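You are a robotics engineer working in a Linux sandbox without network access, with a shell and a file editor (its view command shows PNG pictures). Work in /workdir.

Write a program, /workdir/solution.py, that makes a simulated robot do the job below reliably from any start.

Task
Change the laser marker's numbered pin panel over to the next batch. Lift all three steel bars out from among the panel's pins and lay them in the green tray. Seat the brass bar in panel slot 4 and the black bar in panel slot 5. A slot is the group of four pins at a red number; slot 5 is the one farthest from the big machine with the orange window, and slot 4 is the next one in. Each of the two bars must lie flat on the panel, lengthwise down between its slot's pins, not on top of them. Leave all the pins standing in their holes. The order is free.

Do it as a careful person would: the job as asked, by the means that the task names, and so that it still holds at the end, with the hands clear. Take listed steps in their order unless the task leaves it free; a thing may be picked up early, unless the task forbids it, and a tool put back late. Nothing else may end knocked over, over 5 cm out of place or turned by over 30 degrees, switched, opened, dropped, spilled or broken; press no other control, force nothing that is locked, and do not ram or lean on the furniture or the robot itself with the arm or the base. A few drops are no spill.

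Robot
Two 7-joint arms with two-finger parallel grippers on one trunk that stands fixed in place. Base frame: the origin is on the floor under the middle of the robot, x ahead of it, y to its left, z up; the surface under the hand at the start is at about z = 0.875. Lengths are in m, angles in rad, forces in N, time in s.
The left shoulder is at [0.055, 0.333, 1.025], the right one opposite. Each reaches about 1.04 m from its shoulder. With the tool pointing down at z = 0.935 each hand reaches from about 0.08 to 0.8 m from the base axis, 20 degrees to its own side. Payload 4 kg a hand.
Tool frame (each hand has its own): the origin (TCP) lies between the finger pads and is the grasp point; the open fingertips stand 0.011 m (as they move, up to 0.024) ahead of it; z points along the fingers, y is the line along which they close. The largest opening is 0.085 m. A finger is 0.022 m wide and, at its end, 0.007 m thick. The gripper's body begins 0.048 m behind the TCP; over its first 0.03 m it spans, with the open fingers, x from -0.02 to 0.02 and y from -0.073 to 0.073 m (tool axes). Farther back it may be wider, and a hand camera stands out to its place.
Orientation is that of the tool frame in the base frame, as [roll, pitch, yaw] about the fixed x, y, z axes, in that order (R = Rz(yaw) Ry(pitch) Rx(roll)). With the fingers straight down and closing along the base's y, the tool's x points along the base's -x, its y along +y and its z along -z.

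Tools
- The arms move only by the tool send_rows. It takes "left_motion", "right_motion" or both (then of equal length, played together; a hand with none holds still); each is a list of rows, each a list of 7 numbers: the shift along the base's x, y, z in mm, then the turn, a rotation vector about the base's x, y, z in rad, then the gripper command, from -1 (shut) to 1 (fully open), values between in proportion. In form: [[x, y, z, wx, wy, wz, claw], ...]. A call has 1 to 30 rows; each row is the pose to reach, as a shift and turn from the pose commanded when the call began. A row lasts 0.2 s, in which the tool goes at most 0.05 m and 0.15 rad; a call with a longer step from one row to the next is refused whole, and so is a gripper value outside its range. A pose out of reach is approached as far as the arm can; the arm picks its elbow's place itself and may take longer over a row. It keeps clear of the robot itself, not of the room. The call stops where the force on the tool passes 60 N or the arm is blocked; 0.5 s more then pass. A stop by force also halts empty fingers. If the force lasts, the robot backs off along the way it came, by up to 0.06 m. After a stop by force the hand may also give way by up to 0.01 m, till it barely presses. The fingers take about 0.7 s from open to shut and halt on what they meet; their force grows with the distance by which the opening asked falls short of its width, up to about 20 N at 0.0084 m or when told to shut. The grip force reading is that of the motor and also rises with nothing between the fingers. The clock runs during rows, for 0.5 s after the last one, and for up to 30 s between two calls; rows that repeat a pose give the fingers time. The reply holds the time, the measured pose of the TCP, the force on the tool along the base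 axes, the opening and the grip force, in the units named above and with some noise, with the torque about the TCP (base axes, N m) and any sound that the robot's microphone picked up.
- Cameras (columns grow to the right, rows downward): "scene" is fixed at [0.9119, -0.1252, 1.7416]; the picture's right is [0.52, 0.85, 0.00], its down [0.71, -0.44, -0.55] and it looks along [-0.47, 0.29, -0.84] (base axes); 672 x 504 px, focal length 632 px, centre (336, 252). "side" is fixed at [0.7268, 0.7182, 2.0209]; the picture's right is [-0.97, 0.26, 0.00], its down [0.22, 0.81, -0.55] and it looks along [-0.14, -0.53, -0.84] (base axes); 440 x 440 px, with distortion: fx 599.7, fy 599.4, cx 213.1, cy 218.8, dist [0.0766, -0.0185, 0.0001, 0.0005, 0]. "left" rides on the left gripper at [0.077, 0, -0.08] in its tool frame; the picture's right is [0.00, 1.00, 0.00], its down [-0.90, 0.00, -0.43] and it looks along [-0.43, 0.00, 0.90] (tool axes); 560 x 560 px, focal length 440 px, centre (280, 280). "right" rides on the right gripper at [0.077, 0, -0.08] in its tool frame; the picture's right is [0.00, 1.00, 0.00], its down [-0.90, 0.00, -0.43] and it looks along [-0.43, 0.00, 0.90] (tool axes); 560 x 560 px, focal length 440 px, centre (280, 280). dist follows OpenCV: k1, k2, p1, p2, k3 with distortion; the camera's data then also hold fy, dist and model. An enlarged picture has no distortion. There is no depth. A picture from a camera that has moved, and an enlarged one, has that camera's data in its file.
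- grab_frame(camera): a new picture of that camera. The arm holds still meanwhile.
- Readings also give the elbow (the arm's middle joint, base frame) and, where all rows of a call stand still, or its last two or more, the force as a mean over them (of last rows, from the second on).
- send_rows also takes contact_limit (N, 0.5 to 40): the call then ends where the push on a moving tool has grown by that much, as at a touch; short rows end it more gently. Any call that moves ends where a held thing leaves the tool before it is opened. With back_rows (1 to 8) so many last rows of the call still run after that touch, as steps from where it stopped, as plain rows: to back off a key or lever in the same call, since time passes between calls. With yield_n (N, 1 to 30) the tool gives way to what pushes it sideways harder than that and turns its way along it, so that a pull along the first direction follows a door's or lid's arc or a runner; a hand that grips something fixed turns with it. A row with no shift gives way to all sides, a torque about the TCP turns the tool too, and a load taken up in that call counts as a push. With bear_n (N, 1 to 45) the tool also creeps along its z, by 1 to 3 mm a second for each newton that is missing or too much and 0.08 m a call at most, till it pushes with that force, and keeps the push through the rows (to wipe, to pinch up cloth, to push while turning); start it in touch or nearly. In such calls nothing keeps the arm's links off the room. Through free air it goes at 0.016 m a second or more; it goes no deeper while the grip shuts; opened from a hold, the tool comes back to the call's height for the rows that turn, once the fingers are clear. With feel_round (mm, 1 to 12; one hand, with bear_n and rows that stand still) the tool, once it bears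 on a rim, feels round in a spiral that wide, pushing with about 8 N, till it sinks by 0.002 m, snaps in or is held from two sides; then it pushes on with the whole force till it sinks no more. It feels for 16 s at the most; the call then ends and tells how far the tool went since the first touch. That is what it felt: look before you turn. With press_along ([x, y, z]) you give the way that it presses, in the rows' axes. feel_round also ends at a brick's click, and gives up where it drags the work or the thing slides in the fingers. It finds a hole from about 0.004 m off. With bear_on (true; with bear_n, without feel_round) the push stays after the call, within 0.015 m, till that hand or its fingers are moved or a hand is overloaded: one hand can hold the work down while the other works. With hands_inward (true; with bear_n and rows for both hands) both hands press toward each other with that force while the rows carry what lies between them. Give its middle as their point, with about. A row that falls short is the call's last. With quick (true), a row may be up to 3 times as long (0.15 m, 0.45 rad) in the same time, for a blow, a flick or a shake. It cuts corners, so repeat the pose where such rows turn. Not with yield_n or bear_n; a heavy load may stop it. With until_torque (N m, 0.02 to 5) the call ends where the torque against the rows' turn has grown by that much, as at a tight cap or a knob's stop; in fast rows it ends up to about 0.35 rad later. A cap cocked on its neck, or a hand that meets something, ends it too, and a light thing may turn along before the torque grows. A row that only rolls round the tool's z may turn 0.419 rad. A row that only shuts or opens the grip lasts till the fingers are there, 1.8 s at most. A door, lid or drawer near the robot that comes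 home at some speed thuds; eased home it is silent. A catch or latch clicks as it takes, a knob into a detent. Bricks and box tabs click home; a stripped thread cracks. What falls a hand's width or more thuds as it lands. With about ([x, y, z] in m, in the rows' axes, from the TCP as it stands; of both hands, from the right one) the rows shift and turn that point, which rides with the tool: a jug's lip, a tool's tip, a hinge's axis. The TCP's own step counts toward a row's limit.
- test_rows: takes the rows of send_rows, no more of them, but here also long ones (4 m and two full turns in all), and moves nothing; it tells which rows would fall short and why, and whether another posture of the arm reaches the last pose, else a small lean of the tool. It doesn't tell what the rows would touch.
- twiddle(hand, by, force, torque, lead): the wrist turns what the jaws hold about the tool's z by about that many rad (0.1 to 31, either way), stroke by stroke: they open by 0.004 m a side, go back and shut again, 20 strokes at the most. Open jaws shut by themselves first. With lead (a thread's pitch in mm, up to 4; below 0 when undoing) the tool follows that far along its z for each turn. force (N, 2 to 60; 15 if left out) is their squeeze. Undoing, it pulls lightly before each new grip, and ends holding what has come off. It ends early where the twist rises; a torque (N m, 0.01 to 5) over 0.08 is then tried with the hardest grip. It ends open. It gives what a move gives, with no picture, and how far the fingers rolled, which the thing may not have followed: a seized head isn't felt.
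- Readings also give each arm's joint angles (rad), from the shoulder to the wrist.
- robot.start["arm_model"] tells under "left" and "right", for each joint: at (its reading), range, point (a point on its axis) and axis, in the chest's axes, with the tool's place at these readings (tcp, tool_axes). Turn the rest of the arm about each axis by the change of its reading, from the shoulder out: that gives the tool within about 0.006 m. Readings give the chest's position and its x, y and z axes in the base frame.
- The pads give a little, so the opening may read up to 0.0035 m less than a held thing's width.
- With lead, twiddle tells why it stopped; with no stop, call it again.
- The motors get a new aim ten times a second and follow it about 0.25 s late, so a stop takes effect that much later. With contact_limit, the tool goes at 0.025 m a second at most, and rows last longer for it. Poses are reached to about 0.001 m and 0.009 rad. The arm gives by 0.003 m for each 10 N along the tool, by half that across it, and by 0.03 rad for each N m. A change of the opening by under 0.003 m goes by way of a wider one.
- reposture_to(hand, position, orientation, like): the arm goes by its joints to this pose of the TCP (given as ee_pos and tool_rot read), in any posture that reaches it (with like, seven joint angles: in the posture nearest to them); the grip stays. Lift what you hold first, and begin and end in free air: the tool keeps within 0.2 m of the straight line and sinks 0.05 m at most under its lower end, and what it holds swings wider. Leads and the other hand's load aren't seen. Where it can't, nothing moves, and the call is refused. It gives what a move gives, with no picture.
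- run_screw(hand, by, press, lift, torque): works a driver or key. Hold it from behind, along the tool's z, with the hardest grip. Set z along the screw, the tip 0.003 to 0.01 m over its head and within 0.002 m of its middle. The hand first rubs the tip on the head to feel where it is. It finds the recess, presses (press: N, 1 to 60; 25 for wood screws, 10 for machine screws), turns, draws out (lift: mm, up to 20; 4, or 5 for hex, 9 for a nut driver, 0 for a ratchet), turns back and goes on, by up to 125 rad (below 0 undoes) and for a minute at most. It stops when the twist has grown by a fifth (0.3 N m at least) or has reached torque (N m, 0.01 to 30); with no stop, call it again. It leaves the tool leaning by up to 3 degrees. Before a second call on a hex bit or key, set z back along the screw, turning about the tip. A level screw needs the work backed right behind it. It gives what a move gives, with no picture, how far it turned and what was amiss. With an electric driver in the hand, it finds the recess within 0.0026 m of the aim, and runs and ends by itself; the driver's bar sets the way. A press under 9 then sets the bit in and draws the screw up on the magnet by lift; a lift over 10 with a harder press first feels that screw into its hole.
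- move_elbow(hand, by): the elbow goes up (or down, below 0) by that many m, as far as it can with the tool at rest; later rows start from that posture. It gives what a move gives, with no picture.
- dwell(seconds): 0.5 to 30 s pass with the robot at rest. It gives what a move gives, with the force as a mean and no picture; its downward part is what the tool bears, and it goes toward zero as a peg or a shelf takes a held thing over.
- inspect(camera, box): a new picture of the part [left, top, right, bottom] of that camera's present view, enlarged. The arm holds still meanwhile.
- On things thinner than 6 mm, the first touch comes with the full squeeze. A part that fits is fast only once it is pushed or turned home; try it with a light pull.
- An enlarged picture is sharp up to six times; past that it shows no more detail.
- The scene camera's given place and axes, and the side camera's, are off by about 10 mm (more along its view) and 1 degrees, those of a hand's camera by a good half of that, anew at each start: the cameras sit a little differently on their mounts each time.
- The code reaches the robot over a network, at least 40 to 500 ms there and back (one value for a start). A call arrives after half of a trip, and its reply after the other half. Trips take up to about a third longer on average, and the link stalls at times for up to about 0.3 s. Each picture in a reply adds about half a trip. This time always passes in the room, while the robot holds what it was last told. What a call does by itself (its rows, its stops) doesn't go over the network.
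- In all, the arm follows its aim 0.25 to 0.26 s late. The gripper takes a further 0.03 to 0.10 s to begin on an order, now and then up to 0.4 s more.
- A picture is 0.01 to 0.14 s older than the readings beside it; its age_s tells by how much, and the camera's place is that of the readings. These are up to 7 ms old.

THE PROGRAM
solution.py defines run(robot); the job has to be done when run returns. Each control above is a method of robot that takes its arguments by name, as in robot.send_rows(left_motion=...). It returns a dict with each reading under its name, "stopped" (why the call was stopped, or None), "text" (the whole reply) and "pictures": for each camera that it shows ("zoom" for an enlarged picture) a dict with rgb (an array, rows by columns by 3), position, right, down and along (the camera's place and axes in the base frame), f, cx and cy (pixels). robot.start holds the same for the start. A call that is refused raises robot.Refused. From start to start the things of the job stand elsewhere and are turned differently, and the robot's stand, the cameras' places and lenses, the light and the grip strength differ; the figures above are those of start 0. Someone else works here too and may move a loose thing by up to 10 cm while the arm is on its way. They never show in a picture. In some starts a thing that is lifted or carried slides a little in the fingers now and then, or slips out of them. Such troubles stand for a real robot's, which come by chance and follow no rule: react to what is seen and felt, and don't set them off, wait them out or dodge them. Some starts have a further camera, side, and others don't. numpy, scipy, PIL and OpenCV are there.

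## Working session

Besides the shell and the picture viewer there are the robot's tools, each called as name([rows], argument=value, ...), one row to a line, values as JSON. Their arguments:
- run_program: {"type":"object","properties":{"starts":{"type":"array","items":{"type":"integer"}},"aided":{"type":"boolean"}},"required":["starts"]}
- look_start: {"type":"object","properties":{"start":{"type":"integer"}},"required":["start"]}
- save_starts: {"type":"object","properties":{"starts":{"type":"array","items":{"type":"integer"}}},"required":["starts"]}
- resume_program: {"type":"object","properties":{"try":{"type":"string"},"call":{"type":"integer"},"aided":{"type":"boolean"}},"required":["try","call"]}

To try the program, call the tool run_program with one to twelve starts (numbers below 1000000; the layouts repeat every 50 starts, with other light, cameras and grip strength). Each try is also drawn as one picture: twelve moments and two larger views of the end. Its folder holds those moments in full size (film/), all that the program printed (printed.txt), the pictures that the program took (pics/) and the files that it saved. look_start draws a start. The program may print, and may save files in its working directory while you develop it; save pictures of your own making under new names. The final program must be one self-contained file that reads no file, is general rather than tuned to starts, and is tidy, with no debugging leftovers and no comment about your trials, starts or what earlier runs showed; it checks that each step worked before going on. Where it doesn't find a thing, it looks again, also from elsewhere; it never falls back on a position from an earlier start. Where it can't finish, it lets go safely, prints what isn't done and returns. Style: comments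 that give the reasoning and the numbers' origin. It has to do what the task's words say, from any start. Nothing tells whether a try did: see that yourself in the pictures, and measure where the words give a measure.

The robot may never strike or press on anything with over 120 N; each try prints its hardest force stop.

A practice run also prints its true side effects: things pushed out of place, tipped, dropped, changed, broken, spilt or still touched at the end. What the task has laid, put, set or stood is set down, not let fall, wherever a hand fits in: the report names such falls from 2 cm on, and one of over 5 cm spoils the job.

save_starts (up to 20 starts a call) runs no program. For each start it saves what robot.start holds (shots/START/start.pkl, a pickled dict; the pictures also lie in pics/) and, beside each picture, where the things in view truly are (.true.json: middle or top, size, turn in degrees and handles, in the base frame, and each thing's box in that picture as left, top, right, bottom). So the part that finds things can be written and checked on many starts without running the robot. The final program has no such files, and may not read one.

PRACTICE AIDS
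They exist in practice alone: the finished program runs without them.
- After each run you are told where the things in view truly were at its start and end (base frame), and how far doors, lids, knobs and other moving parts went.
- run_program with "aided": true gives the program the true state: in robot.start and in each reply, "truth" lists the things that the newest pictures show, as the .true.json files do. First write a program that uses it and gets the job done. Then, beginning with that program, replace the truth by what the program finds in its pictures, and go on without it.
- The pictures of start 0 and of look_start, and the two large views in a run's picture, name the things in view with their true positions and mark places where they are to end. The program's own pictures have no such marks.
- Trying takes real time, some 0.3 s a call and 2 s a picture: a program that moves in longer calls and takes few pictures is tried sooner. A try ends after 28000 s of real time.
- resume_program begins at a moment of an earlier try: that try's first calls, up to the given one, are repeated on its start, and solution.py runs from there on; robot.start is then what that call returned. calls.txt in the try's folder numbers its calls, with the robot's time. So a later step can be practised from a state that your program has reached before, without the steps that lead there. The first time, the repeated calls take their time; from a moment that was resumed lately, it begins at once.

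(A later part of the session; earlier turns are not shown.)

run_program(starts=[0,20,26], aided=true)

```text
start 0: the program ran to its end; ended at 166 s after 112 calls; force stops 0; side effects: brass was dropped, not set down; picture: runs/005_start0/film.png
truly, at the start (base frame, m): steel bar middle [0.69, 0.215, 0.965], turned 135.0 degrees; done tray top [0.359, -0.011, 0.879], turned -97.0 degrees; brass bar middle [0.474, 0.049, 0.878], turned 135.0 degrees; panel slot 4 top [0.687, 0.212, 0.962], turned 135.0 degrees; black aluminium bar middle [0.544, -0.021, 0.88], turned 135.0 degrees; panel slot 5 top [0.636, 0.262, 0.962], turned 135.0 degrees; steel bar middle [0.737, 0.161, 0.965], turned 135.0 degrees; steel bar middle [0.788, 0.111, 0.965], turned 135.0 degrees; marked-parts tray middle [0.359, -0.011, 0.881], turned -97.0 degrees; locating pin middle [0.61, 0.251, 0.963], turned 135.0 degrees; locating pin middle [0.625, 0.236, 0.963], turned 135.0 degrees; locating pin middle [0.647, 0.288, 0.963], turned 135.0 degrees; locating pin middle [0.662, 0.273, 0.963], turned 135.0 degrees; locating pin middle [0.661, 0.201, 0.963], turned 135.0 degrees; locating pin middle [0.676, 0.186, 0.963], turned 135.0 degrees; locating pin middle [0.698, 0.238, 0.963], turned 135.0 degrees
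truly, at the end (base frame, m): steel bar middle [0.368, 0.033, 0.882], turned 83.0 degrees; done tray top [0.359, -0.011, 0.879], turned -97.0 degrees; brass bar middle [0.483, 0.049, 0.878], turned 135.0 degrees; panel slot 4 top [0.687, 0.212, 0.962], turned 135.0 degrees; black aluminium bar middle [0.638, 0.262, 0.965], turned 135.0 degrees; panel slot 5 top [0.636, 0.262, 0.962], turned 135.0 degrees; steel bar middle [0.737, 0.161, 0.965], turned 135.0 degrees; steel bar middle [0.353, -0.055, 0.882], turned 83.0 degrees; marked-parts tray middle [0.359, -0.011, 0.881], turned -97.0 degrees; gauge lever middle [0.321, 0.788, 1.07], turned to -0.0 degrees (shut 0.0, open 30.0); gauge plunger middle [0.356, 0.752, 1.012], slid to -0.0 (shut 0.0, open 0.014); degreaser spray middle [0.216, 0.81, 1.01], turned -60.0 degrees; thickness gauge middle [0.339, 0.735, 0.98], turned 135.0 degrees; locating pin middle [0.61, 0.251, 0.963], turned 133.0 degrees; locating pin middle [0.626, 0.236, 0.963], turned 135.0 degrees; locating pin middle [0.661, 0.201, 0.963], turned 135.0 degrees
truly, parts that move: gauge lever turns from 0 (shut) to 30 (open) degrees: -0 at the start, -0 to -0 on the way, -0 at the end; gauge plunger slides from 0 (shut) to 14 (open) mm: -0 at the start, -0 to -0 on the way, -0 at the end
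.14 op 0.0283 gf 0.1 F [-0.3, -0.5, 0.0] j [0.2, 0.5, -0.2, 2.1, 0.5, -0.3, -0.2] stopped in row 11 (right hand): the force on the tool changed by as much as was asked; the []
 145.1 backoff  z=0.8773 err a/c/z -0.4 1.0 0.0 rot -0.11 -0.11 roll 0.14 op 0.0283 gf 0.0 F [-0.5, 0.0, -0.2] j [0.2, 0.5, -0.2, 2.1, 0.5, -0.3, -0.2]  []
 146.4 grip -1 op 0.0127 gf 19.5 F [0.8, -0.3, -0.1] None
       bar a/c/z 0.9 -0.3 2.5 yaw -0.3 tilt 0 [0.544, -0.02, 0.88]
 148.5 lift     z=0.8930 err a/c/z 0.1 -0.8 0.5 rot -0.06 -0.11 roll 0.14 op 0.0127 gf 20.2 F [0.1, -0.4, 0.3] j [0.2, 0.5, -0.3, 2.1, 0.5, -0.2, -0.2]  []
       bar a/c/z 0.8 0.5 1.0 yaw 0.1 tilt 1 [0.544, -0.02, 0.894]
 150.0 lift2    z=0.9920 err a/c/z -0.6 -1.1 -0.0 rot -0.36 0.12 roll -0.34 op 0.0127 gf 19.7 F [0.3, 0.7, -0.5] j [-0.3, 0.4, -0.9, 2.0, 0.6, 0.1, -0.3]  []
       bar a/c/z 0.7 -0.5 -1.0 yaw 0.4 tilt 2 [0.545, -0.022, 0.991]
 152.8 carry    z=0.9751 err a/c/z 0.5 2.4 -0.9 rot 0.41 0.18 roll 0.30 op 0.0127 gf 20.3 F [0.0, 0.3, 2.5] j [0.6, 0.8, -0.4, 1.1, 0.7, 0.5, -0.5]  []
 153.9 settle   z=0.9749 err a/c/z -0.0 -0.2 -0.1 rot -0.12 -0.28 roll -0.18 op 0.0127 gf 19.2 F [-1.1, 1.4, 2.1] j [0.6, 0.8, -0.4, 1.1, 0.7, 0.5, -0.5]  []
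       bar a/c/z 0.4 -0.6 -0.9 yaw 0.1 tilt 0 [0.637, 0.262, 0.974]
 155.8 enter    z=0.9741 err a/c/z -0.3 -0.9 6.1 rot -0.05 -0.33 roll -0.14 op 0.0127 gf 20.6 F [0.6, 0.5, 0.9] j [0.6, 0.8, -0.4, 1.1, 0.7, 0.5, -0.5] stopped in row 5 (right hand): the force on the tool changed by as much as was asked; the  []
       bar a/c/z 0.6 0.1 -0.1 yaw 0.0 tilt 2 [0.637, 0.262, 0.974]
 158.1 touch    z=0.9662 err a/c/z -0.0 -1.4 8.2 rot -0.03 0.41 roll 0.22 op 0.0127 gf 19.4 F [0.2, 0.2, 1.0] j [0.6, 0.8, -0.4, 1.1, 0.7, 0.5, -0.5] stopped in row 8 (right hand): the force on the tool changed by as much as was asked; the  []
       bar a/c/z 1.1 -0.1 -0.2 yaw 0.0 tilt 1 [0.638, 0.262, 0.966]
 159.4 grip -0.45 op 0.0233 gf 0.1 F [0.0, 0.8, -0.1] None
       bar a/c/z 1.0 0.1 -1.2 yaw 0.1 tilt 0 [0.638, 0.262, 0.965]
 160.4 up       z=0.9914 err a/c/z 0.1 0.5 -0.6 rot -0.05 -0.28 roll -0.14 op 0.0233 gf 0.0 F [-0.8, 1.4, 0.4] j [0.6, 0.8, -0.5, 1.1, 0.6, 0.5, -0.4]  []
 162.8 final    z=1.1072 err a/c/z 1.2 -0.9 -1.3 rot 0.09 0.21 roll 0.23 op 0.0233 gf 0.1 F [-0.5, 0.0, -0.4] j [0.1, 0.6, -0.8, 1.3, 0.4, 0.7, -0.0]  []
 165.8 finaltray z=1.0480 err a/c/z -1.9 1.0 1.4 rot -0.09 0.11 roll 0.02 op 0.0233 gf 0.0 F [-0.6, 1.0, 0.7] j [-0.2, -0.1, -1.0, 1.9, -0.2, 0.8, 0.1]  []

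start 20: the program ran to its end; ended at 164 s after 116 calls; force stops 0; side effects: none; picture: runs/005_start20/film.png
truly, at the start (base frame, m): steel bar middle [0.76, 0.215, 0.965], turned 135.0 degrees; done tray top [0.419, -0.046, 0.879], turned -105.0 degrees; brass bar middle [0.544, 0.049, 0.878], turned 135.0 degrees; panel slot 4 top [0.758, 0.212, 0.962], turned 135.0 degrees; black aluminium bar middle [0.615, -0.021, 0.88], turned 135.0 degrees; panel slot 5 top [0.707, 0.262, 0.962], turned 135.0 degrees; steel bar middle [0.808, 0.161, 0.965], turned 135.0 degrees; steel bar middle [0.859, 0.111, 0.965], turned 135.0 degrees; marked-parts tray middle [0.419, -0.046, 0.881], turned -105.0 degrees; locating pin middle [0.681, 0.251, 0.963], turned 135.0 degrees; locating pin middle [0.696, 0.236, 0.963], turned 135.0 degrees; locating pin middle [0.718, 0.288, 0.963], turned 135.0 degrees; locating pin middle [0.733, 0.273, 0.963], turned 135.0 degrees; locating pin middle [0.732, 0.201, 0.963], turned 135.0 degrees; locating pin middle [0.747, 0.186, 0.963], turned 135.0 degrees; locating pin middle [0.768, 0.238, 0.963], turned 135.0 degrees
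truly, at the end (base frame, m): steel bar middle [0.756, 0.214, 0.969], turned -46.0 degrees; done tray top [0.419, -0.046, 0.879], turned -105.0 degrees; brass bar middle [0.759, 0.208, 0.976], turned 135.0 degrees; panel slot 4 top [0.758, 0.212, 0.962], turned 135.0 degrees; black aluminium bar middle [0.707, 0.263, 0.965], turned 135.0 degrees; panel slot 5 top [0.707, 0.262, 0.962], turned 135.0 degrees; steel bar middle [0.418, -0.046, 0.882], turned 75.0 degrees; steel bar middle [0.408, -0.089, 0.882], turned 75.0 degrees; marked-parts tray middle [0.419, -0.046, 0.881], turned -105.0 degrees; locating pin middle [0.696, 0.236, 0.963], turned 135.0 degrees; locating pin middle [0.681, 0.251, 0.963], turned 135.0 degrees; locating pin middle [0.732, 0.201, 0.963], turned 135.0 degrees; locating pin middle [0.747, 0.185, 0.963], turned 135.0 degrees
z 0.7 0.3 0.0 rot 0.20 -0.28 roll 0.06 op 0.0281 gf 0.1 F [-0.2, -0.2, 0.0] j [0.0, 0.7, -0.5, 1.9, 0.5, -0.1, -0.0]  []
 142.3 grip -1 op 0.0129 gf 29.9 F [-0.3, 0.4, 0.2] None
       bar a/c/z -0.0 0.3 2.4 yaw -0.2 tilt 0 [0.614, -0.02, 0.88]
 144.4 lift     z=0.8921 err a/c/z 0.7 -0.0 -0.4 rot 0.19 0.01 roll -0.26 op 0.0129 gf 30.0 F [-0.2, 0.0, -0.5] j [-0.0, 0.6, -0.5, 1.9, 0.5, -0.1, -0.0]  []
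       bar a/c/z -0.0 -0.4 2.9 yaw -0.2 tilt 1 [0.615, -0.02, 0.895]
 145.7 lift2    z=0.9930 err a/c/z -0.9 0.1 1.0 rot -0.34 0.30 roll 0.14 op 0.0129 gf 29.4 F [0.1, 0.5, -0.2] j [-0.2, 0.5, -0.8, 1.8, 0.5, 0.2, -0.0]  []
       bar a/c/z 0.2 0.3 2.0 yaw 0.3 tilt 1 [0.614, -0.02, 0.995]
 148.3 carry    z=0.9755 err a/c/z 0.4 -1.2 -0.5 rot -0.01 -0.11 roll -0.06 op 0.0129 gf 28.9 F [-0.5, 0.0, -0.5] j [0.6, 1.0, -0.5, 0.8, 0.5, 0.6, -0.2]  []
 149.4 settle   z=0.9752 err a/c/z -0.6 -0.4 0.2 rot -0.07 -0.22 roll -0.06 op 0.0129 gf 30.1 F [0.7, 0.6, -0.6] j [0.6, 1.0, -0.5, 0.8, 0.5, 0.6, -0.2]  []
 150.4 settle   z=0.9740 err a/c/z 0.2 0.4 -1.0 rot 0.05 0.07 roll 0.26 op 0.0129 gf 29.3 F [0.4, -0.1, 0.2] j [0.6, 1.0, -0.5, 0.8, 0.6, 0.6, -0.2]  []
 151.5 settle   z=0.9759 err a/c/z 0.2 0.1 0.9 rot 0.05 0.07 roll 0.26 op 0.0129 gf 29.7 F [-0.5, 0.0, -0.4] j [0.6, 1.0, -0.5, 0.8, 0.6, 0.6, -0.2]  []
       bar a/c/z 0.2 0.5 2.1 yaw -0.0 tilt 0 [0.707, 0.263, 0.978]
 153.6 enter    z=0.9679 err a/c/z 0.3 0.5 -0.1 rot -0.04 0.24 roll -0.42 op 0.0129 gf 30.4 F [0.0, -0.1, -0.5] j [0.6, 1.0, -0.5, 0.8, 0.5, 0.6, -0.2]  []
       bar a/c/z 0.1 0.1 2.1 yaw 0.0 tilt 1 [0.707, 0.263, 0.97]
 155.6 touch    z=0.9623 err a/c/z -0.2 0.5 4.3 rot -0.07 -0.11 roll -0.06 op 0.0129 gf 29.5 F [0.2, 0.3, 0.7] j [0.6, 1.0, -0.5, 0.8, 0.6, 0.6, -0.2] stopped in row 6 (right hand): the force on the tool changed by as much as was asked; the  []
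       bar a/c/z 0.5 0.1 3.7 yaw 0.1 tilt 0 [0.707, 0.263, 0.966]
 156.9 grip -0.45 op 0.024 gf 0.0 F [0.7, 0.4, -0.2] None
       bar a/c/z 0.6 0.1 2.8 yaw 0.1 tilt 0 [0.707, 0.263, 0.965]
 157.9 up       z=0.9914 err a/c/z 0.5 0.8 -0.6 rot -0.07 -0.16 roll -0.06 op 0.0240 gf 0.1 F [0.5, 0.3, -0.3] j [0.6, 1.0, -0.5, 0.8, 0.5, 0.7, -0.2]  []
 160.2 final    z=1.1086 err a/c/z -1.3 -0.6 0.1 rot 0.14 0.21 roll 0.35 op 0.0240 gf 0.0 F [0.1, -0.9, -0.4] j [0.2, 0.7, -0.7, 1.0, 0.4, 0.8, 0.1]  []
 163.3 finaltray z=1.0479 err a/c/z 2.7 0.1 1.3 rot 0.22 -0.00 roll -0.02 op 0.0240 gf 0.0 F [0.9, -0.3, 0.3] j [-0.3, 0.0, -0.9, 1.9, -0.1, 0.8, 0.3]  []

start 26: the program crashed; ended at 132 s after 97 calls; force stops 0; side effects: brass was dropped, not set down; steel bar was let fall 3 cm into its place; picture: runs/005_start26/film.png
truly, at the start (base frame, m): steel bar middle [0.69, 0.285, 0.965], turned 135.0 degrees; done tray top [0.398, -0.056, 0.88], turned -69.0 degrees; brass bar middle [0.474, 0.12, 0.878], turned 135.0 degrees; panel slot 4 top [0.687, 0.282, 0.962], turned 135.0 degrees; black aluminium bar middle [0.556, 0.035, 0.88], turned -158.0 degrees; panel slot 5 top [0.636, 0.333, 0.962], turned 135.0 degrees; steel bar middle [0.737, 0.232, 0.965], turned 135.0 degrees; steel bar middle [0.788, 0.181, 0.965], turned 135.0 degrees; marked-parts tray middle [0.398, -0.056, 0.882], turned -69.0 degrees; locating pin middle [0.61, 0.322, 0.963], turned 135.0 degrees; locating pin middle [0.625, 0.307, 0.963], turned 135.0 degrees
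truly, at the end (base frame, m): steel bar middle [0.387, -0.01, 0.883], turned 111.0 degrees; done tray top [0.398, -0.056, 0.88], turned -69.0 degrees; brass bar middle [0.467, 0.133, 0.881], turned 155.0 degrees; panel slot 4 top [0.687, 0.282, 0.962], turned 135.0 degrees; black aluminium bar middle [0.556, 0.035, 0.88], turned -158.0 degrees; panel slot 5 top [0.636, 0.333, 0.962], turned 135.0 degrees; steel bar middle [0.401, -0.057, 0.883], turned 111.0 degrees; steel bar middle [0.418, -0.094, 0.883], turned 111.0 degrees; locating pin middle [0.711, 0.221, 0.963], turned 135.0 degrees; locating pin middle [0.676, 0.256, 0.963], turned 135.0 degrees; locating pin middle [0.727, 0.206, 0.963], turned 135.0 degrees; locating pin middle [0.661, 0.272, 0.963], turned 135.0 degrees; locating pin middle [0.762, 0.17, 0.963], turned 135.0 degrees; locating pin middle [0.625, 0.307, 0.963], turned 135.0 degrees; locating pin middle [0.748, 0.258, 0.963], turned 135.0 degrees; locating pin middle [0.713, 0.293, 0.963], turned 135.0 degrees
truly, parts that move: gauge lever turns from 0 (shut) to 30 (open) degrees: -0 at the start, -0 to -0 on the way, -0 at the end; gauge plunger slides from 0 (shut) to 14 (open) mm: -0 at the start, -0 to -0 on the way, -0 at the end; station three button flap turns from 0 (shut) to 115 (open) degrees: -0 at the start, -0 to -0 on the way, -0 at the end; station three start button slides from 0 (shut) to 4 (open) mm: -0 at the start, -0 to -0 on the way, -0 at the end; station two button flap turns from 0 (shut) to 115 (open) degrees: -0 at the start, -0 to -0 on the way, -0 at the end; station two start button slides from 0 (shut) to 4 (open) mm: -0 at the start, -0 to -0 on the way, -0 at the end
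, approached as far as the arm canrow 5 (row 5: joint 7 at its end (1 is at the shoulder); short by 0.03 m and 0.122 rad)']
 126.2 hover    z=0.9915 err a/c/z 178.1 -25.8 98.5 rot -44.28 -0.28 roll 0.06 op 0.0278 gf 0.1 F [0.5, 0.4, -0.5] j [0.1, 1.4, -1.9, 1.1, -1.5, -1.2, 3.1]  ['right hand out of reach, approached as far as the arm canrow 1 (row 1: joint 7 at its end (1 is at the shoulder); short by 0.028 m and 0.122 rad)']
 127.0 settle   z=0.9914 err a/c/z 178.1 -25.8 98.4 rot -44.28 -0.28 roll 0.06 op 0.0278 gf 0.1 F [1.6, 0.1, 0.0] j [0.1, 1.4, -1.9, 1.1, -1.5, -1.2, 3.1]  ['right hand out of reach, approached as far as the arm canrow 1 (row 1: joint 7 at its end (1 is at the shoulder); short by 0.034 m and 0.122 rad)']
 127.8 settle   z=0.9914 err a/c/z 178.1 -25.8 98.4 rot -44.28 -0.28 roll 0.06 op 0.0278 gf 0.0 F [0.1, 1.1, 0.4] j [0.1, 1.4, -1.9, 1.1, -1.5, -1.2, 3.1]  ['right hand out of reach, approached as far as the arm canrow 1 (row 1: joint 7 at its end (1 is at the shoulder); short by 0.035 m and 0.122 rad)']
 128.6 settle   z=0.9914 err a/c/z 178.1 -25.8 98.4 rot -44.28 -0.28 roll 0.06 op 0.0278 gf 0.1 F [0.4, 0.1, 0.2] j [0.1, 1.4, -1.9, 1.1, -1.5, -1.2, 3.1]  ['right hand out of reach, approached as far as the arm canrow 1 (row 1: joint 7 at its end (1 is at the shoulder); short by 0.033 m and 0.122 rad)']
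       bar a/c/z -178.1 25.8 -111.4 yaw 44.3 tilt 0 [0.556, 0.035, 0.88]
Traceback (most recent call last):
  File "solution.py", line 57, in run
    try: job(robot,a)
         ~~~^^^^^^^^^
  File "solution.py", line 114, in job
    pick(name,np.array(t['centre']),az,tilt,t['foot_top_z'][0])
    ~~~~^^^^^^^^^^^^^^^^^^^^^^^^^^^^^^^^^^^^^^^^^^^^^^^^^^^^^^^
  File "solution.py", line 88, in pick
    a.move((p-.004*UP,az,tilt),step=.002,contact_limit=3,tag='touch')
    ~~~~~~^^^^^^^^^^^^^^^^^^^^^^^^^^^^^^^^^^^^^^^^^^^^^^^^^^^^^^^^^^^
  File "solution.py", line 31, in move
    s.read(s.r.send_rows(**{s.h+'_motion':rows},**k))
           ~~~~~~~~~~~~~^^^^^^^^^^^^^^^^^^^^^^^^^^^^
Refused: row 1 steps farther than a row can; nothing moved
```

```bash
cd /workdir; f(){ sed 's/stopped in row.*asked; the *\[/STOP[/; s/right hand out of reach, approached as far as the arm can//; s/ \[\]$//; s/err a\/c\/z//' $1 | cut -c1-190; }; f runs/005_start0/printed.txt | sed -n '8,125p'
```

```text
  23.4 table    z=1.1240  -0.8 -1.1 1.4 rot 0.42 -0.12 roll 0.03 op 0.0852 gf 0.1 F [0.4, 0.7, -0.1] j [0.7, 0.1, 0.4, 1.5, -0.2, 1.1, 0.5] 
  27.9 over     z=1.0320  -0.1 2.1 -0.0 rot -0.22 -0.10 roll 0.02 op 0.0277 gf 0.0 F [-1.1, -1.0, 0.4] j [0.8, 0.7, 0.3, 1.2, -0.5, 0.5, 0.5] 
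  30.4 hover    z=0.9741  -1.4 -1.3 -3.9 rot -0.22 -0.10 roll 0.02 op 0.0277 gf 0.1 F [0.8, 0.4, -0.2] j [0.8, 0.8, 0.2, 1.2, -0.6, 0.4, 0.5] 
  31.5 settle   z=0.9790  -0.0 -0.0 1.0 rot 0.36 -0.10 roll 0.02 op 0.0277 gf 0.2 F [0.3, 1.0, -0.5] j [0.8, 0.8, 0.2, 1.2, -0.6, 0.4, 0.5] 
  32.6 settle   z=0.9784  0.8 0.6 0.4 rot -0.07 0.30 roll -0.06 op 0.0277 gf 0.1 F [-0.3, -0.3, 0.1] j [0.8, 0.8, 0.2, 1.2, -0.6, 0.4, 0.5] 
  33.7 settle   z=0.9785  -0.3 0.2 0.5 rot 0.02 -0.22 roll 0.06 op 0.0277 gf 0.2 F [0.2, 0.3, 0.6] j [0.8, 0.8, 0.2, 1.2, -0.5, 0.4, 0.5] 
       bar a/c/z 4.9 -0.1 -13.5 yaw -0.0 tilt 0 [0.69, 0.215, 0.965]
  37.2 touch    z=0.9618  0.8 -0.3 3.8 rot 0.05 0.19 roll -0.06 op 0.0277 gf 0.0 F [-1.1, -0.4, 1.1] j [0.8, 0.8, 0.2, 1.2, -0.6, 0.4, 0.5] STOP[]
  38.2 backoff  z=0.9629  0.3 -0.5 0.1 rot -0.07 0.19 roll -0.06 op 0.0277 gf 0.0 F [-0.6, 0.3, 0.0] j [0.8, 0.8, 0.2, 1.2, -0.6, 0.4, 0.5] 
  39.7 grip -1 op 0.0129 gf 19.9 F [0.1, -0.6, 1.2] None
       bar a/c/z 4.1 -0.3 2.9 yaw 0.1 tilt 0 [0.69, 0.214, 0.966]
  41.9 lift     z=0.9770  0.6 -0.4 -1.1 rot -0.04 -0.10 roll 0.02 op 0.0129 gf 19.7 F [-0.1, 0.0, -0.2] j [0.8, 0.8, 0.2, 1.2, -0.5, 0.4, 0.5] 
       bar a/c/z 3.5 0.1 2.0 yaw 0.0 tilt 0 [0.69, 0.214, 0.979]
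  42.9 lift2    z=0.9909  -0.3 1.0 -1.1 rot -0.04 -0.10 roll 0.02 op 0.0129 gf 20.1 F [-1.1, 0.7, -0.9] j [0.8, 0.8, 0.2, 1.1, -0.5, 0.4, 0.5] 
       bar a/c/z 3.8 -0.9 2.1 yaw 0.0 tilt 0 [0.69, 0.214, 0.993]
  47.7 carry    z=0.9943  0.8 0.2 2.3 rot 0.35 0.19 roll -0.40 op 0.0129 gf 19.9 F [-0.8, 0.0, 1.5] j [2.2, 0.5, 1.1, 1.9, 0.5, 0.8, -1.6] 
       bar a/c/z 3.6 0.6 1.7 yaw -0.3 tilt 0 [0.369, 0.034, 0.996]
  50.6 down     z=0.8965  -0.9 0.2 -0.5 rot -0.30 0.07 roll 0.18 op 0.0129 gf 20.0 F [0.6, -0.2, 0.9] j [1.8, 0.6, 0.6, 2.0, 0.8, 0.7, -2.1] 
       bar a/c/z 3.3 0.4 2.5 yaw 0.3 tilt 0 [0.367, 0.034, 0.899]
  53.4 touch    z=0.8796  -0.1 0.3 5.6 rot 0.14 0.07 roll 0.14 op 0.0129 gf 20.2 F [0.6, 0.1, 0.3] j [1.8, 0.6, 0.6, 2.0, 0.9, 0.7, -2.2] STOP[]
       bar a/c/z 3.6 -0.5 2.4 yaw -0.1 tilt 0 [0.368, 0.033, 0.882]
  54.7 grip -0.45 op 0.0232 gf 0.0 F [0.2, 0.5, 0.2] None
       bar a/c/z 4.3 0.4 2.3 yaw -0.3 tilt 0 [0.368, 0.033, 0.882]
  56.0 up       z=0.9932  0.6 -0.1 1.2 rot -0.11 -0.21 roll -0.25 op 0.0232 gf 0.1 F [-0.9, -0.1, -0.2] j [1.8, 0.4, 0.5, 1.9, 0.8, 1.0, -1.9] 
  59.3 over     z=1.0330  -0.5 -0.1 1.0 rot -0.25 0.30 roll 0.40 op 0.0281 gf 0.0 F [-0.1, 1.1, 0.5] j [0.3, 0.8, -0.6, 1.2, 0.5, 0.5, -0.1] 
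  61.1 hover    z=0.9779  -0.0 -1.8 -0.1 rot 0.35 -0.10 roll -0.02 op 0.0281 gf 0.1 F [0.0, 0.1, 0.2] j [0.3, 0.9, -0.6, 1.1, 0.5, 0.4, -0.1] 
  62.1 settle   z=0.9777  -0.6 0.2 -0.3 rot -0.17 -0.22 roll -0.02 op 0.0281 gf 0.1 F [-0.7, 0.5, -0.2] j [0.3, 0.9, -0.5, 1.1, 0.5, 0.4, -0.1] 
  63.2 settle   z=0.9777  0.7 0.3 -0.3 rot -0.21 0.30 roll -0.14 op 0.0281 gf 0.0 F [-0.5, -0.5, 0.4] j [0.3, 0.9, -0.5, 1.1, 0.5, 0.4, -0.1] 
  64.3 settle   z=0.9771  0.2 0.7 -0.9 rot 0.23 -0.22 roll -0.02 op 0.0281 gf 0.1 F [0.5, 0.9, 0.6] j [0.3, 0.9, -0.5, 1.1, 0.5, 0.4, -0.1] 
       bar a/c/z -0.5 -0.5 -12.1 yaw -0.2 tilt 0 [0.737, 0.161, 0.965]
  67.5 touch    z=0.9618  1.2 0.8 3.8 rot -0.04 0.24 roll 0.02 op 0.0281 gf 0.1 F [0.0, 0.1, -0.1] j [0.3, 0.9, -0.5, 1.1, 0.5, 0.4, -0.1] STOP[]
  68.6 backoff  z=0.9626  -0.2 -0.5 -0.2 rot -0.06 -0.27 roll 0.14 op 0.0281 gf 0.0 F [0.5, -1.1, 0.7] j [0.3, 0.9, -0.5, 1.1, 0.5, 0.4, -0.1] 
  69.9 grip -1 op 0.0128 gf 20.0 F [0.1, -0.6, 0.0] None
       bar a/c/z 0.7 0.4 3.6 yaw 0.1 tilt 0 [0.737, 0.162, 0.966]
  72.3 lift     z=0.9775  -0.2 -0.5 0.1 rot 0.06 0.13 roll -0.02 op 0.0000 gf 16.6 F [-0.5, 0.3, -0.6] j [0.3, 0.9, -0.5, 1.1, 0.5, 0.4, -0.1] stopped in row 6 (right hand): the held thing l
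       bar a/c/z 0.2 0.2 -12.5 yaw -0.1 tilt 0 [0.737, 0.161, 0.965]
  73.4 lift2    z=0.9914  -0.1 0.1 -0.6 rot -0.01 0.13 roll -0.06 op 0.0000 gf 15.8 F [-0.4, -0.2, -0.4] j [0.3, 0.9, -0.5, 1.1, 0.5, 0.5, -0.1] 
       bar a/c/z 0.3 0.0 -26.4 yaw 0.0 tilt 0 [0.737, 0.161, 0.965]
  76.5 carry    z=0.9926  0.1 -0.4 0.6 rot -0.11 -0.10 roll -0.25 op 0.0000 gf 15.9 F [-0.1, 0.7, 0.5] j [2.1, 0.4, 1.0, 2.0, 0.7, 0.8, -1.8] 
       bar a/c/z 3.3 45.2 -110.6 yaw 0.1 tilt 0 [0.368, 0.033, 0.882]
LOST
  80.8 over     z=1.0329  -1.0 -0.5 0.9 rot -0.04 -0.10 roll 0.33 op 0.0279 gf 0.1 F [-0.5, -0.2, -0.3] j [0.2, 0.8, -0.6, 1.0, 0.3, 0.6, 0.2] 
  82.5 hover    z=0.9777  0.8 0.4 -0.3 rot -0.08 -0.10 roll -0.10 op 0.0279 gf 0.1 F [0.2, 0.7, 0.1] j [0.2, 0.9, -0.6, 1.0, 0.3, 0.5, 0.2] 
  83.8 settle   z=0.9773  0.1 -0.7 -0.7 rot -0.08 -0.10 roll -0.10 op 0.0279 gf 0.2 F [0.5, 0.6, 0.3] j [0.2, 0.9, -0.6, 1.0, 0.3, 0.5, 0.2] 
  84.8 settle   z=0.9777  -0.4 0.3 -0.3 rot 0.28 0.30 roll 0.14 op 0.0279 gf 0.0 F [0.5, -0.2, 0.1] j [0.2, 0.9, -0.6, 1.0, 0.3, 0.5, 0.2] 
  86.1 settle   z=0.9787  0.4 -0.0 0.7 rot -0.06 -0.10 roll 0.14 op 0.0279 gf 0.0 F [0.3, -0.5, 0.9] j [0.2, 0.9, -0.6, 1.0, 0.3, 0.5, 0.2] 
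       bar a/c/z -0.1 0.4 -13.7 yaw 0.1 tilt 0 [0.788, 0.111, 0.965]
  89.4 touch    z=0.9618  -0.1 -0.3 3.8 rot -0.18 -0.10 roll 0.14 op 0.0279 gf 0.0 F [-0.1, -0.7, 0.3] j [0.2, 0.9, -0.6, 1.0, 0.3, 0.5, 0.2] STOP[]
  90.5 backoff  z=0.9630  0.1 -0.1 0.2 rot 0.01 0.13 roll -0.29 op 0.0279 gf 0.0 F [0.4, 0.2, -0.3] j [0.2, 0.9, -0.6, 1.0, 0.3, 0.5, 0.2] 
  91.8 grip -1 op 0.0127 gf 19.8 F [0.0, 0.2, -0.9] None
       bar a/c/z 0.1 0.0 3.2 yaw -0.0 tilt 0 [0.788, 0.111, 0.966]
  94.0 lift     z=0.9784  0.5 1.3 0.6 rot 0.01 0.13 roll -0.29 op 0.0127 gf 19.8 F [0.2, -0.3, -0.6] j [0.2, 0.9, -0.6, 1.0, 0.3, 0.5, 0.2] 
       bar a/c/z -0.4 0.1 2.6 yaw -0.0 tilt 0 [0.787, 0.112, 0.981]
  95.0 lift2    z=0.9909  0.0 -0.3 -1.1 rot 0.07 -0.33 roll 0.33 op 0.0127 gf 19.4 F [-0.3, -0.6, 0.1] j [0.2, 0.9, -0.6, 1.0, 0.3, 0.5, 0.2] 
       bar a/c/z 0.3 -0.3 3.1 yaw -0.1 tilt 1 [0.788, 0.112, 0.994]
  99.2 carry    z=0.9916  -0.9 1.4 -0.4 rot 0.25 0.07 roll -0.06 op 0.0127 gf 19.5 F [0.0, 0.4, -0.4] j [2.5, 0.6, 1.6, 2.2, 0.3, 0.6, -1.4] 
       bar a/c/z -0.8 0.1 1.4 yaw -0.2 tilt 0 [0.352, -0.054, 0.993]
 101.8 down     z=0.8983  2.3 -1.3 1.3 rot -0.27 0.01 roll -0.06 op 0.0127 gf 19.6 F [-0.7, -0.7, -0.4] j [2.2, 0.7, 1.2, 2.3, 0.5, 0.3, -1.8] 
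       bar a/c/z -0.6 0.2 1.7 yaw 0.3 tilt 0 [0.355, -0.057, 0.9]
 104.8 touch    z=0.8805  -0.5 0.3 6.5 rot -0.21 0.07 roll -0.06 op 0.0127 gf 19.4 F [0.1, -1.2, 0.8] j [2.1, 0.7, 1.1, 2.3, 0.7, 0.4, -2.1] STOP[]
       bar a/c/z -0.1 0.3 1.5 yaw 0.2 tilt 0 [0.353, -0.055, 0.882]
 106.8 grip -0.45 op 0.023 gf 0.1 F [0.0, -0.3, -0.9] None
       bar a/c/z 0.2 1.3 1.4 yaw -0.2 tilt 0 [0.353, -0.055, 0.882]
 108.1 up       z=0.9894  -0.0 0.0 -2.6 rot 0.03 -0.39 roll 0.14 op 0.0230 gf 0.0 F [0.0, -0.4, -1.2] j [2.3, 0.3, 1.2, 2.2, 0.8, 0.8, -1.9] 
 112.0 over     z=0.9948  -0.6 0.2 2.8 rot -0.09 0.35 roll 0.06 op 0.0279 gf 0.0 F [0.4, 0.7, 1.1] j [0.3, 0.2, -0.5, 2.1, 0.7, 0.1, -0.6] 
 114.2 hover    z=0.8908  0.9 -1.8 -0.2 rot -0.04 0.01 roll 0.02 op 0.0279 gf 0.0 F [0.5, -0.8, 0.4] j [0.9, 0.4, 0.3, 2.2, 0.5, -0.3, -0.5] 
 115.3 settle   z=0.8914  -0.7 0.5 0.4 rot -0.04 0.01 roll 0.02 op 0.0279 gf 0.0 F [0.2, -0.2, 0.7] j [0.9, 0.4, 0.3, 2.2, 0.5, -0.3, -0.5] 
 116.4 settle   z=0.8902  0.5 0.6 -0.8 rot -0.04 0.01 roll 0.02 op 0.0279 gf 0.1 F [0.1, 1.0, 0.0] j [0.9, 0.4, 0.3, 2.2, 0.5, -0.3, -0.5] 
 117.5 settle   z=0.8918  0.2 -0.6 0.8 rot -0.04 0.01 roll 0.02 op 0.0279 gf 0.0 F [0.2, 0.0, 0.7] j [0.9, 0.4, 0.3, 2.2, 0.5, -0.3, -0.5] 
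       bar a/c/z -0.2 0.6 -13.8 yaw 0.0 tilt 0 [0.474, 0.049, 0.878]
 120.8 touch    z=0.8742  -0.6 0.7 3.2 rot -0.04 0.01 roll 0.02 op 0.0279 gf 0.0 F [-0.6, 0.9, -0.4] j [0.9, 0.5, 0.3, 2.2, 0.5, -0.4, -0.5] STOP[]
 121.9 backoff  z=0.8752  -0.3 -0.4 0.0 rot -0.04 0.01 roll 0.02 op 0.0279 gf 0.1 F [-0.1, 0.2, -0.4] j [0.9, 0.5, 0.3, 2.2, 0.5, -0.4, -0.5] 
 123.1 grip -1 op 0.0125 gf 19.3 F [0.1, 0.6, 0.1] None
       bar a/c/z 0.2 0.4 2.6 yaw 0.0 tilt 0 [0.474, 0.049, 0.878]
 125.3 lift     z=0.8908  0.7 0.6 0.4 rot -0.04 0.01 roll 0.02 op 0.0125 gf 19.0 F [-0.4, 0.0, -0.5] j [0.9, 0.4, 0.3, 2.2, 0.5, -0.3, -0.5] 
       bar a/c/z 0.9 -0.1 3.2 yaw 0.0 tilt 0 [0.475, 0.05, 0.894]
 127.0 lift2    z=0.9914  -0.2 -0.5 -0.6 rot -0.04 0.01 roll 0.02 op 0.0000 gf 15.7 F [-0.4, -1.1, 0.6] j [0.4, 0.2, -0.4, 2.1, 0.7, 0.1, -0.6] 
       bar a/c/z 6.1 -6.0 -113.4 yaw 0.0 tilt 0 [0.483, 0.049, 0.878]
 127.9 carry    z=0.9908  -265.5 35.4 14.8 rot -0.04 0.01 roll 0.02 op 0.0000 gf 16.0 F [-0.3, -0.1, -0.3] j [0.4, 0.2, -0.4, 2.1, 0.7, 0.1, -0.6] stopped in row 1 (right hand): the held thi
 130.2 settle   z=0.9758  0.7 -0.5 0.8 rot 0.04 0.01 roll -0.06 op 0.0000 gf 15.4 F [1.1, 0.1, -0.3] j [0.4, 0.9, -0.6, 1.1, 0.7, 0.5, -0.3] 
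 131.2 settle   z=0.9753  -0.6 -0.4 0.3 rot -0.04 0.12 roll 0.02 op 0.0000 gf 15.5 F [-0.4, 0.4, -1.1] j [0.4, 0.9, -0.6, 1.1, 0.7, 0.5, -0.3] 
 132.3 settle   z=0.9751  -0.7 -0.4 0.1 rot -0.04 0.01 roll 0.02 op 0.0000 gf 15.5 F [0.8, -0.6, -0.5] j [0.4, 0.9, -0.6, 1.1, 0.7, 0.5, -0.3] 
       bar a/c/z -258.5 29.3 -97.1 yaw 0.0 tilt 0 [0.483, 0.049, 0.878]
LOST
 135.6 over     z=0.9903  -1.4 0.2 -1.7 rot -0.05 0.07 roll 0.02 op 0.0283 gf 0.1 F [0.4, -0.3, -0.3] j [-0.4, 0.4, -1.0, 2.1, 0.6, 0.1, -0.2] 
 137.5 hover    z=0.8948  2.5 0.4 1.8 rot 0.18 -0.22 roll 0.02 op 0.0283 gf 0.0 F [0.0, -0.3, -0.3] j [0.2, 0.5, -0.3, 2.1, 0.5, -0.2, -0.2] 
 138.6 settle   z=0.8921  -0.8 -0.5 -0.9 rot 0.07 -0.28 roll 0.02 op 0.0283 gf 0.1 F [0.8, 0.3, 0.0] j [0.2, 0.5, -0.3, 2.1, 0.5, -0.2, -0.2] 
 139.7 settle   z=0.8933  0.2 0.9 0.3 rot 0.13 0.18 roll -0.14 op 0.0283 gf 0.1 F [0.7, -0.1, 0.0] j [0.2, 0.5, -0.3, 2.1, 0.5, -0.2, -0.2] 
 140.8 settle   z=0.8931  -0.7 -0.2 0.1 rot -0.33 0.24 roll -0.14 op 0.0283 gf 0.0 F [-0.2, -0.7, 0.8] j [0.2, 0.5, -0.3, 2.1, 0.5, -0.3, -0.2] 
       bar a/c/z 0.7 0.2 -13.1 yaw 0.3 tilt 0 [0.544, -0.021, 0.88]
 144.0 touch    z=0.8763  0.8 0.3 3.3 rot -0.11 -0.11 roll 0.14 op 0.0283 gf 0.1 F [-0.3, -0.5, 0.0] j [0.2, 0.5, -0.2, 2.1, 0.5, -0.3, -0.2] STOP[]
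 145.1 backoff  z=0.8773  -0.4 1.0 0.0 rot -0.11 -0.11 roll 0.14 op 0.0283 gf 0.0 F [-0.5, 0.0, -0.2] j [0.2, 0.5, -0.2, 2.1, 0.5, -0.3, -0.2] 
 146.4 grip -1 op 0.0127 gf 19.5 F [0.8, -0.3, -0.1] None
       bar a/c/z 0.9 -0.3 2.5 yaw -0.3 tilt 0 [0.544, -0.02, 0.88]
 148.5 lift     z=0.8930  0.1 -0.8 0.5 rot -0.06 -0.11 roll 0.14 op 0.0127 gf 20.2 F [0.1, -0.4, 0.3] j [0.2, 0.5, -0.3, 2.1, 0.5, -0.2, -0.2] 
       bar a/c/z 0.8 0.5 1.0 yaw 0.1 tilt 1 [0.544, -0.02, 0.894]
 150.0 lift2    z=0.9920  -0.6 -1.1 -0.0 rot -0.36 0.12 roll -0.34 op 0.0127 gf 19.7 F [0.3, 0.7, -0.5] j [-0.3, 0.4, -0.9, 2.0, 0.6, 0.1, -0.3] 
       bar a/c/z 0.7 -0.5 -1.0 yaw 0.4 tilt 2 [0.545, -0.022, 0.991]
 152.8 carry    z=0.9751  0.5 2.4 -0.9 rot 0.41 0.18 roll 0.30 op 0.0127 gf 20.3 F [0.0, 0.3, 2.5] j [0.6, 0.8, -0.4, 1.1, 0.7, 0.5, -0.5] 
 153.9 settle   z=0.9749  -0.0 -0.2 -0.1 rot -0.12 -0.28 roll -0.18 op 0.0127 gf 19.2 F [-1.1, 1.4, 2.1] j [0.6, 0.8, -0.4, 1.1, 0.7, 0.5, -0.5] 
       bar a/c/z 0.4 -0.6 -0.9 yaw 0.1 tilt 0 [0.637, 0.262, 0.974]
 155.8 enter    z=0.9741  -0.3 -0.9 6.1 rot -0.05 -0.33 roll -0.14 op 0.0127 gf 20.6 F [0.6, 0.5, 0.9] j [0.6, 0.8, -0.4, 1.1, 0.7, 0.5, -0.5] STOP[]
       bar a/c/z 0.6 0.1 -0.1 yaw 0.0 tilt 2 [0.637, 0.262, 0.974]
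 158.1 touch    z=0.9662  -0.0 -1.4 8.2 rot -0.03 0.41 roll 0.22 op 0.0127 gf 19.4 F [0.2, 0.2, 1.0] j [0.6, 0.8, -0.4, 1.1, 0.7, 0.5, -0.5] STOP[]
       bar a/c/z 1.1 -0.1 -0.2 yaw 0.0 tilt 1 [0.638, 0.262, 0.966]
 159.4 grip -0.45 op 0.0233 gf 0.1 F [0.0, 0.8, -0.1] None
       bar a/c/z 1.0 0.1 -1.2 yaw 0.1 tilt 0 [0.638, 0.262, 0.965]
 160.4 up       z=0.9914  0.1 0.5 -0.6 rot -0.05 -0.28 roll -0.14 op 0.0233 gf 0.0 F [-0.8, 1.4, 0.4] j [0.6, 0.8, -0.5, 1.1, 0.6, 0.5, -0.4] 
 162.8 final    z=1.1072  1.2 -0.9 -1.3 rot 0.09 0.21 roll 0.23 op 0.0233 gf 0.1 F [-0.5, 0.0, -0.4] j [0.1, 0.6, -0.8, 1.3, 0.4, 0.7, -0.0] 
 165.8 finaltray z=1.0480  -1.9 1.0 1.4 rot -0.09 0.11 roll 0.02 op 0.0233 gf 0.0 F [-0.6, 1.0, 0.7] j [-0.2, -0.1, -1.0, 1.9, -0.2, 0.8, 0.1] 
```

```bash
cd /workdir; f(){ sed 's/stopped in row.*asked; the *\[/STOP[/; s/right hand out of reach, approached as far as the arm can//; s/ \[\]$//; s/err a\/c\/z//; s/rot .* op/op/' $1 | grep -v -E "settle|hover|over|backoff| up " | awk '/bar a/{printf "  >>%s %s %s y%s t%s",$3,$4,$5,$7,$9; next}{printf "\n%s",$0}' | sed 's/F \[[^]]*\]//; s/j \[[^]]*\]//' | cut -c1-170; }; f runs/005_start20/printed.txt | sed -n '9,60p'; echo; f runs/005_start26/printed.txt | sed -n '9,50p'; grep -E "^ *1(0|1|2)[0-9]\.. " runs/005_start26/printed.txt | sed 's/.*\(^ *[0-9.]* [a-z0-9]* \).* j /\1/' | cut -c1-120 | head -20
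```

```text
  24.1 table    z=1.1224  -0.5 -1.3 -0.2 op 0.0850 gf 0.1     >>3.5 0.0 -13.9 y0.2 t0
  35.6 touch    z=0.9618  0.6 -0.3 3.8 op 0.0276 gf 0.0   STOP[]
  37.9 grip -1 op 0.0128 gf 30.4  None  >>3.7 -0.4 3.3 y-0.4 t0
  40.1 lift     z=0.9778  0.2 -0.2 0.1 op 0.0128 gf 29.8     >>3.5 -0.2 2.2 y0.2 t0
  41.0 lift2    z=0.9900  -0.5 0.3 -2.0 op 0.0132 gf 0.2     >>-0.2 0.9 -14.0 y8.1 t68
  42.2 carry    z=0.9904  383.2 -79.2 -1.6 op 0.0000 gf 24.1   stopped in row 1 (right hand): the held thing left the tool; the commanded pose is now the  >>-0.0 2.3 -21.
LOST  >>-0.3 -0.1 -13.2 y-0.3 t0
  50.2 touch    z=0.9617  0.9 0.3 3.7 op 0.0277 gf 0.4   
  52.8 grip -1 op 0.0127 gf 29.7  None  >>0.1 -0.3 2.7 y-0.3 t0
  54.9 lift     z=0.9750  0.3 0.0 -2.3 op 0.0127 gf 30.1     >>-0.3 -0.4 3.0 y0.3 t0
  55.9 lift2    z=0.9913  -0.3 -0.2 -0.7 op 0.0127 gf 29.4     >>0.0 -0.2 3.7 y-0.2 t0
  60.5 carry    z=0.9925  1.0 0.6 0.5 op 0.0127 gf 29.3     >>-0.0 -0.3 3.5 y-0.0 t1
  63.5 down     z=0.8975  0.2 -0.9 0.5 op 0.0127 gf 29.9     >>0.1 -0.1 2.5 y-0.0 t0
  66.5 touch    z=0.8788  -0.9 -0.7 4.8 op 0.0127 gf 29.5   STOP[]  >>-0.0 0.4 3.2 y0.1 t0
  67.7 grip -0.45 op 0.024 gf 0.0  None  >>-0.6 -0.2 3.6 y0.0 t0  >>0.1 0.6 -12.4 y0.1 t0
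  80.6 touch    z=0.9618  0.9 0.4 3.8 op 0.0282 gf 0.1   
  83.3 grip -1 op 0.0128 gf 29.5  None  >>0.0 -0.2 3.8 y0.2 t0
  85.4 lift     z=0.9734  -0.4 0.6 -3.8 op 0.0128 gf 29.5     >>0.4 0.6 3.6 y0.1 t0
  87.0 lift2    z=0.9931  -1.0 -2.2 1.1 op 0.0128 gf 29.2     >>-0.0 -0.1 2.9 y-0.2 t0
  91.4 carry    z=0.9910  0.6 2.5 -1.0 op 0.0128 gf 30.1     >>0.4 0.3 3.0 y-0.2 t0
  93.7 down     z=0.8947  -1.5 -0.0 -2.3 op 0.0128 gf 29.3     >>0.1 0.2 3.3 y-0.1 t0
  96.8 touch    z=0.8788  0.2 1.0 4.8 op 0.0128 gf 29.8   STOP[]  >>0.3 -0.4 3.2 y-0.1 t0
  98.8 grip -0.45 op 0.0236 gf 0.1  None  >>0.2 0.1 3.6 y-0.1 t0  >>0.2 -0.0 -13.1 y-0.0 t0
 112.0 touch    z=0.8743  -1.1 -0.4 3.3 op 0.0281 gf 0.1   STOP[]
 114.3 grip -1 op 0.0127 gf 30.0  None  >>0.1 -0.2 2.7 y-0.0 t0
 116.4 lift     z=0.8912  -0.3 0.2 0.8 op 0.0127 gf 29.9     >>-0.3 0.3 2.8 y-0.0 t0
 117.8 lift2    z=0.9923  -0.6 -0.9 0.3 op 0.0127 gf 29.7     >>0.3 -0.2 2.7 y0.2 t0
 120.3 carry    z=0.9773  1.4 0.9 1.3 op 0.0127 gf 29.3     >>0.5 0.0 1.0 y0.2 t0
 125.1 enter    z=0.9775  -0.6 -0.1 9.5 op 0.0127 gf 29.5   STOP[]  >>0.3 -0.5 0.5 y0.1 t0
 126.3 touch    z=0.9775  -1.5 -0.3 19.5 op 0.0127 gf 29.8   STOP[]  >>0.5 0.3 0.5 y0.1 t0
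 127.6 grip -0.45 op 0.0231 gf 0.1  None  >>-0.2 -3.2 -1.4 y0.1 t54  >>-1.8 -0.3 -13.4 y0.1 t0
 139.8 touch    z=0.8763  -0.4 -0.5 3.3 op 0.0281 gf 0.0   STOP[]
 142.3 grip -1 op 0.0129 gf 29.9  None  >>-0.0 0.3 2.4 y-0.2 t0
 144.4 lift     z=0.8921  0.7 -0.0 -0.4 op 0.0129 gf 30.0     >>-0.0 -0.4 2.9 y-0.2 t1
 145.7 lift2    z=0.9930  -0.9 0.1 1.0 op 0.0129 gf 29.4     >>0.2 0.3 2.0 y0.3 t1
 148.3 carry    z=0.9755  0.4 -1.2 -0.5 op 0.0129 gf 28.9     >>0.2 0.5 2.1 y-0.0 t0
 153.6 enter    z=0.9679  0.3 0.5 -0.1 op 0.0129 gf 30.4     >>0.1 0.1 2.1 y0.0 t1
 155.6 touch    z=0.9623  -0.2 0.5 4.3 op 0.0129 gf 29.5   STOP[]  >>0.5 0.1 3.7 y0.1 t0
 156.9 grip -0.45 op 0.024 gf 0.0  None  >>0.6 0.1 2.8 y0.1 t0
 160.2 final    z=1.1086  -1.3 -0.6 0.1 op 0.0240 gf 0.0   
 163.3 finaltray z=1.0479  2.7 0.1 1.3 op 0.0240 gf 0.0   

  22.1 table    z=1.1203  1.8 0.9 -2.3 op 0.0853 gf 0.1     >>4.6 -1.8 -13.2 y-0.0 t0
  32.4 touch    z=0.9619  0.8 -0.1 3.9 op 0.0273 gf 0.0   STOP[]
  34.8 grip -1 op 0.0128 gf 35.2  None  >>4.2 0.5 3.7 y-0.0 t0
  36.6 lift     z=0.9780  -0.9 1.0 0.7 op 0.0128 gf 34.6     >>4.4 0.2 3.0 y-0.0 t1
  37.6 lift2    z=0.9922  -0.1 0.0 0.2 op 0.0128 gf 34.7     >>4.5 0.2 3.8 y-0.0 t0
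  41.2 carry    z=0.9925  0.5 -1.5 0.5 op 0.0128 gf 34.5     >>4.3 -0.3 1.5 y0.2 t3
  42.7 down     z=0.8976  -1.8 -0.5 -0.4 op 0.0128 gf 35.0     >>4.1 0.6 1.4 y-0.2 t3
  45.4 touch    z=0.8812  1.9 1.6 6.2 op 0.0128 gf 34.3   STOP[]  >>4.3 0.3 1.8 y-0.1 t1
  47.4 grip -0.45 op 0.0239 gf 0.0  None  >>4.4 0.4 2.7 y-0.1 t1  >>0.1 0.5 -13.2 y-0.2 t0
  58.6 touch    z=0.9619  0.6 -1.9 3.9 op 0.0276 gf 0.0   STOP[]
  60.9 grip -1 op 0.013 gf 34.7  None  >>1.7 -0.1 2.9 y-0.2 t0
  62.8 lift     z=0.9783  -0.3 0.3 0.1 op 0.0130 gf 34.6     >>1.4 0.3 2.7 y0.1 t0
  63.9 lift2    z=0.9933  -0.3 0.1 1.3 op 0.0130 gf 34.9     >>1.6 0.2 2.7 y0.2 t0
  67.9 carry    z=0.9939  0.6 3.5 1.9 op 0.0130 gf 34.8     >>0.9 0.2 2.1 y0.2 t0
  70.8 down     z=0.9139  -1.0 -1.4 15.9 op 0.0130 gf 34.4    ['row 4 (row 4: joint 4 at its end (1 is at the shoulder); short by 0.018 m and 0.0 rad)']  >>1.6 0.1 2.1 y-
  75.3 touch    z=0.8806  1.3 -2.0 5.6 op 0.0130 gf 34.7   STOP[]  >>1.2 -0.0 2.4 y-0.1 t1
  77.3 grip -0.45 op 0.024 gf 0.0  None  >>1.1 -0.1 2.3 y-0.1 t1  >>-0.2 0.1 -13.1 y-0.2 t0
  86.3 touch    z=0.9619  -0.4 0.8 3.9 op 0.0279 gf 0.1   STOP[]
  88.7 grip -1 op 0.0129 gf 34.7  None  >>1.0 0.6 2.9 y0.3 t0
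  90.6 lift     z=0.9781  1.7 -0.6 0.0 op 0.0129 gf 34.3     >>1.4 0.5 2.9 y0.8 t0
  91.5 lift2    z=0.9908  -1.3 0.5 -1.2 op 0.0129 gf 34.9     >>1.3 -0.1 2.2 y0.3 t1
  94.7 carry    z=0.9939  0.1 -0.6 1.9 op 0.0129 gf 34.9     >>0.7 0.3 2.1 y0.7 t0
  96.2 down     z=0.9171  4.1 2.5 19.1 op 0.0129 gf 34.9    ['row 4 (row 4: joint 4 at its end (1 is at the shoulder); short by 0.018 m and 0.0 rad)']  >>1.0 -0.1 1.9 y0.
  98.1 touch    z=0.9109  3.5 3.1 35.9 op 0.0129 gf 35.1    ['row 1 (row 1: joint 4 at its end (1 is at the shoulder); short by 0.032 m and 0.017 rad)']  >>1.9 0.2 2.1 y0
  99.3 grip -0.45 op 0.0234 gf 0.2  None  >>1.5 -0.7 -27.9 y0.2 t1  >>0.3 -0.2 -12.9 y0.2 t0
 111.0 touch    z=0.8743  -0.2 0.0 3.3 op 0.0277 gf 0.1   STOP[]
 113.3 grip -1 op 0.0127 gf 33.9  None  >>0.8 -0.4 2.5 y-0.3 t0
 115.2 lift     z=0.8909  0.4 0.5 0.4 op 0.0127 gf 34.8     >>1.1 -0.2 3.1 y-0.8 t1
 116.6 lift2    z=0.9925  1.6 1.5 0.5 op 0.0000 gf 28.5    ['heardthud']  >>3.1 13.2 -110.5 y4.9 t88
 117.3 carry    z=0.9906  -262.5 35.3 14.6 op 0.0000 gf 28.9   stopped in row 2 (right hand): the held thing left the tool; the commanded pose is now the  >>-260.6 51.2 -
LOST  >>-178.1 25.8 -111.4 y44.3 t0
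Traceback (most recent call last):
  File "solution.py", line 57, in run
    try: job(robot,a)
         ~~~^^^^^^^^^
  File "solution.py", line 114, in job
    pick(name,np.array(t['centre']),az,tilt,t['foot_top_z'][0])
    ~~~~^^^^^^^^^^^^^^^^^^^^^^^^^^^^^^^^^^^^^^^^^^^^^^^^^^^^^^^
```

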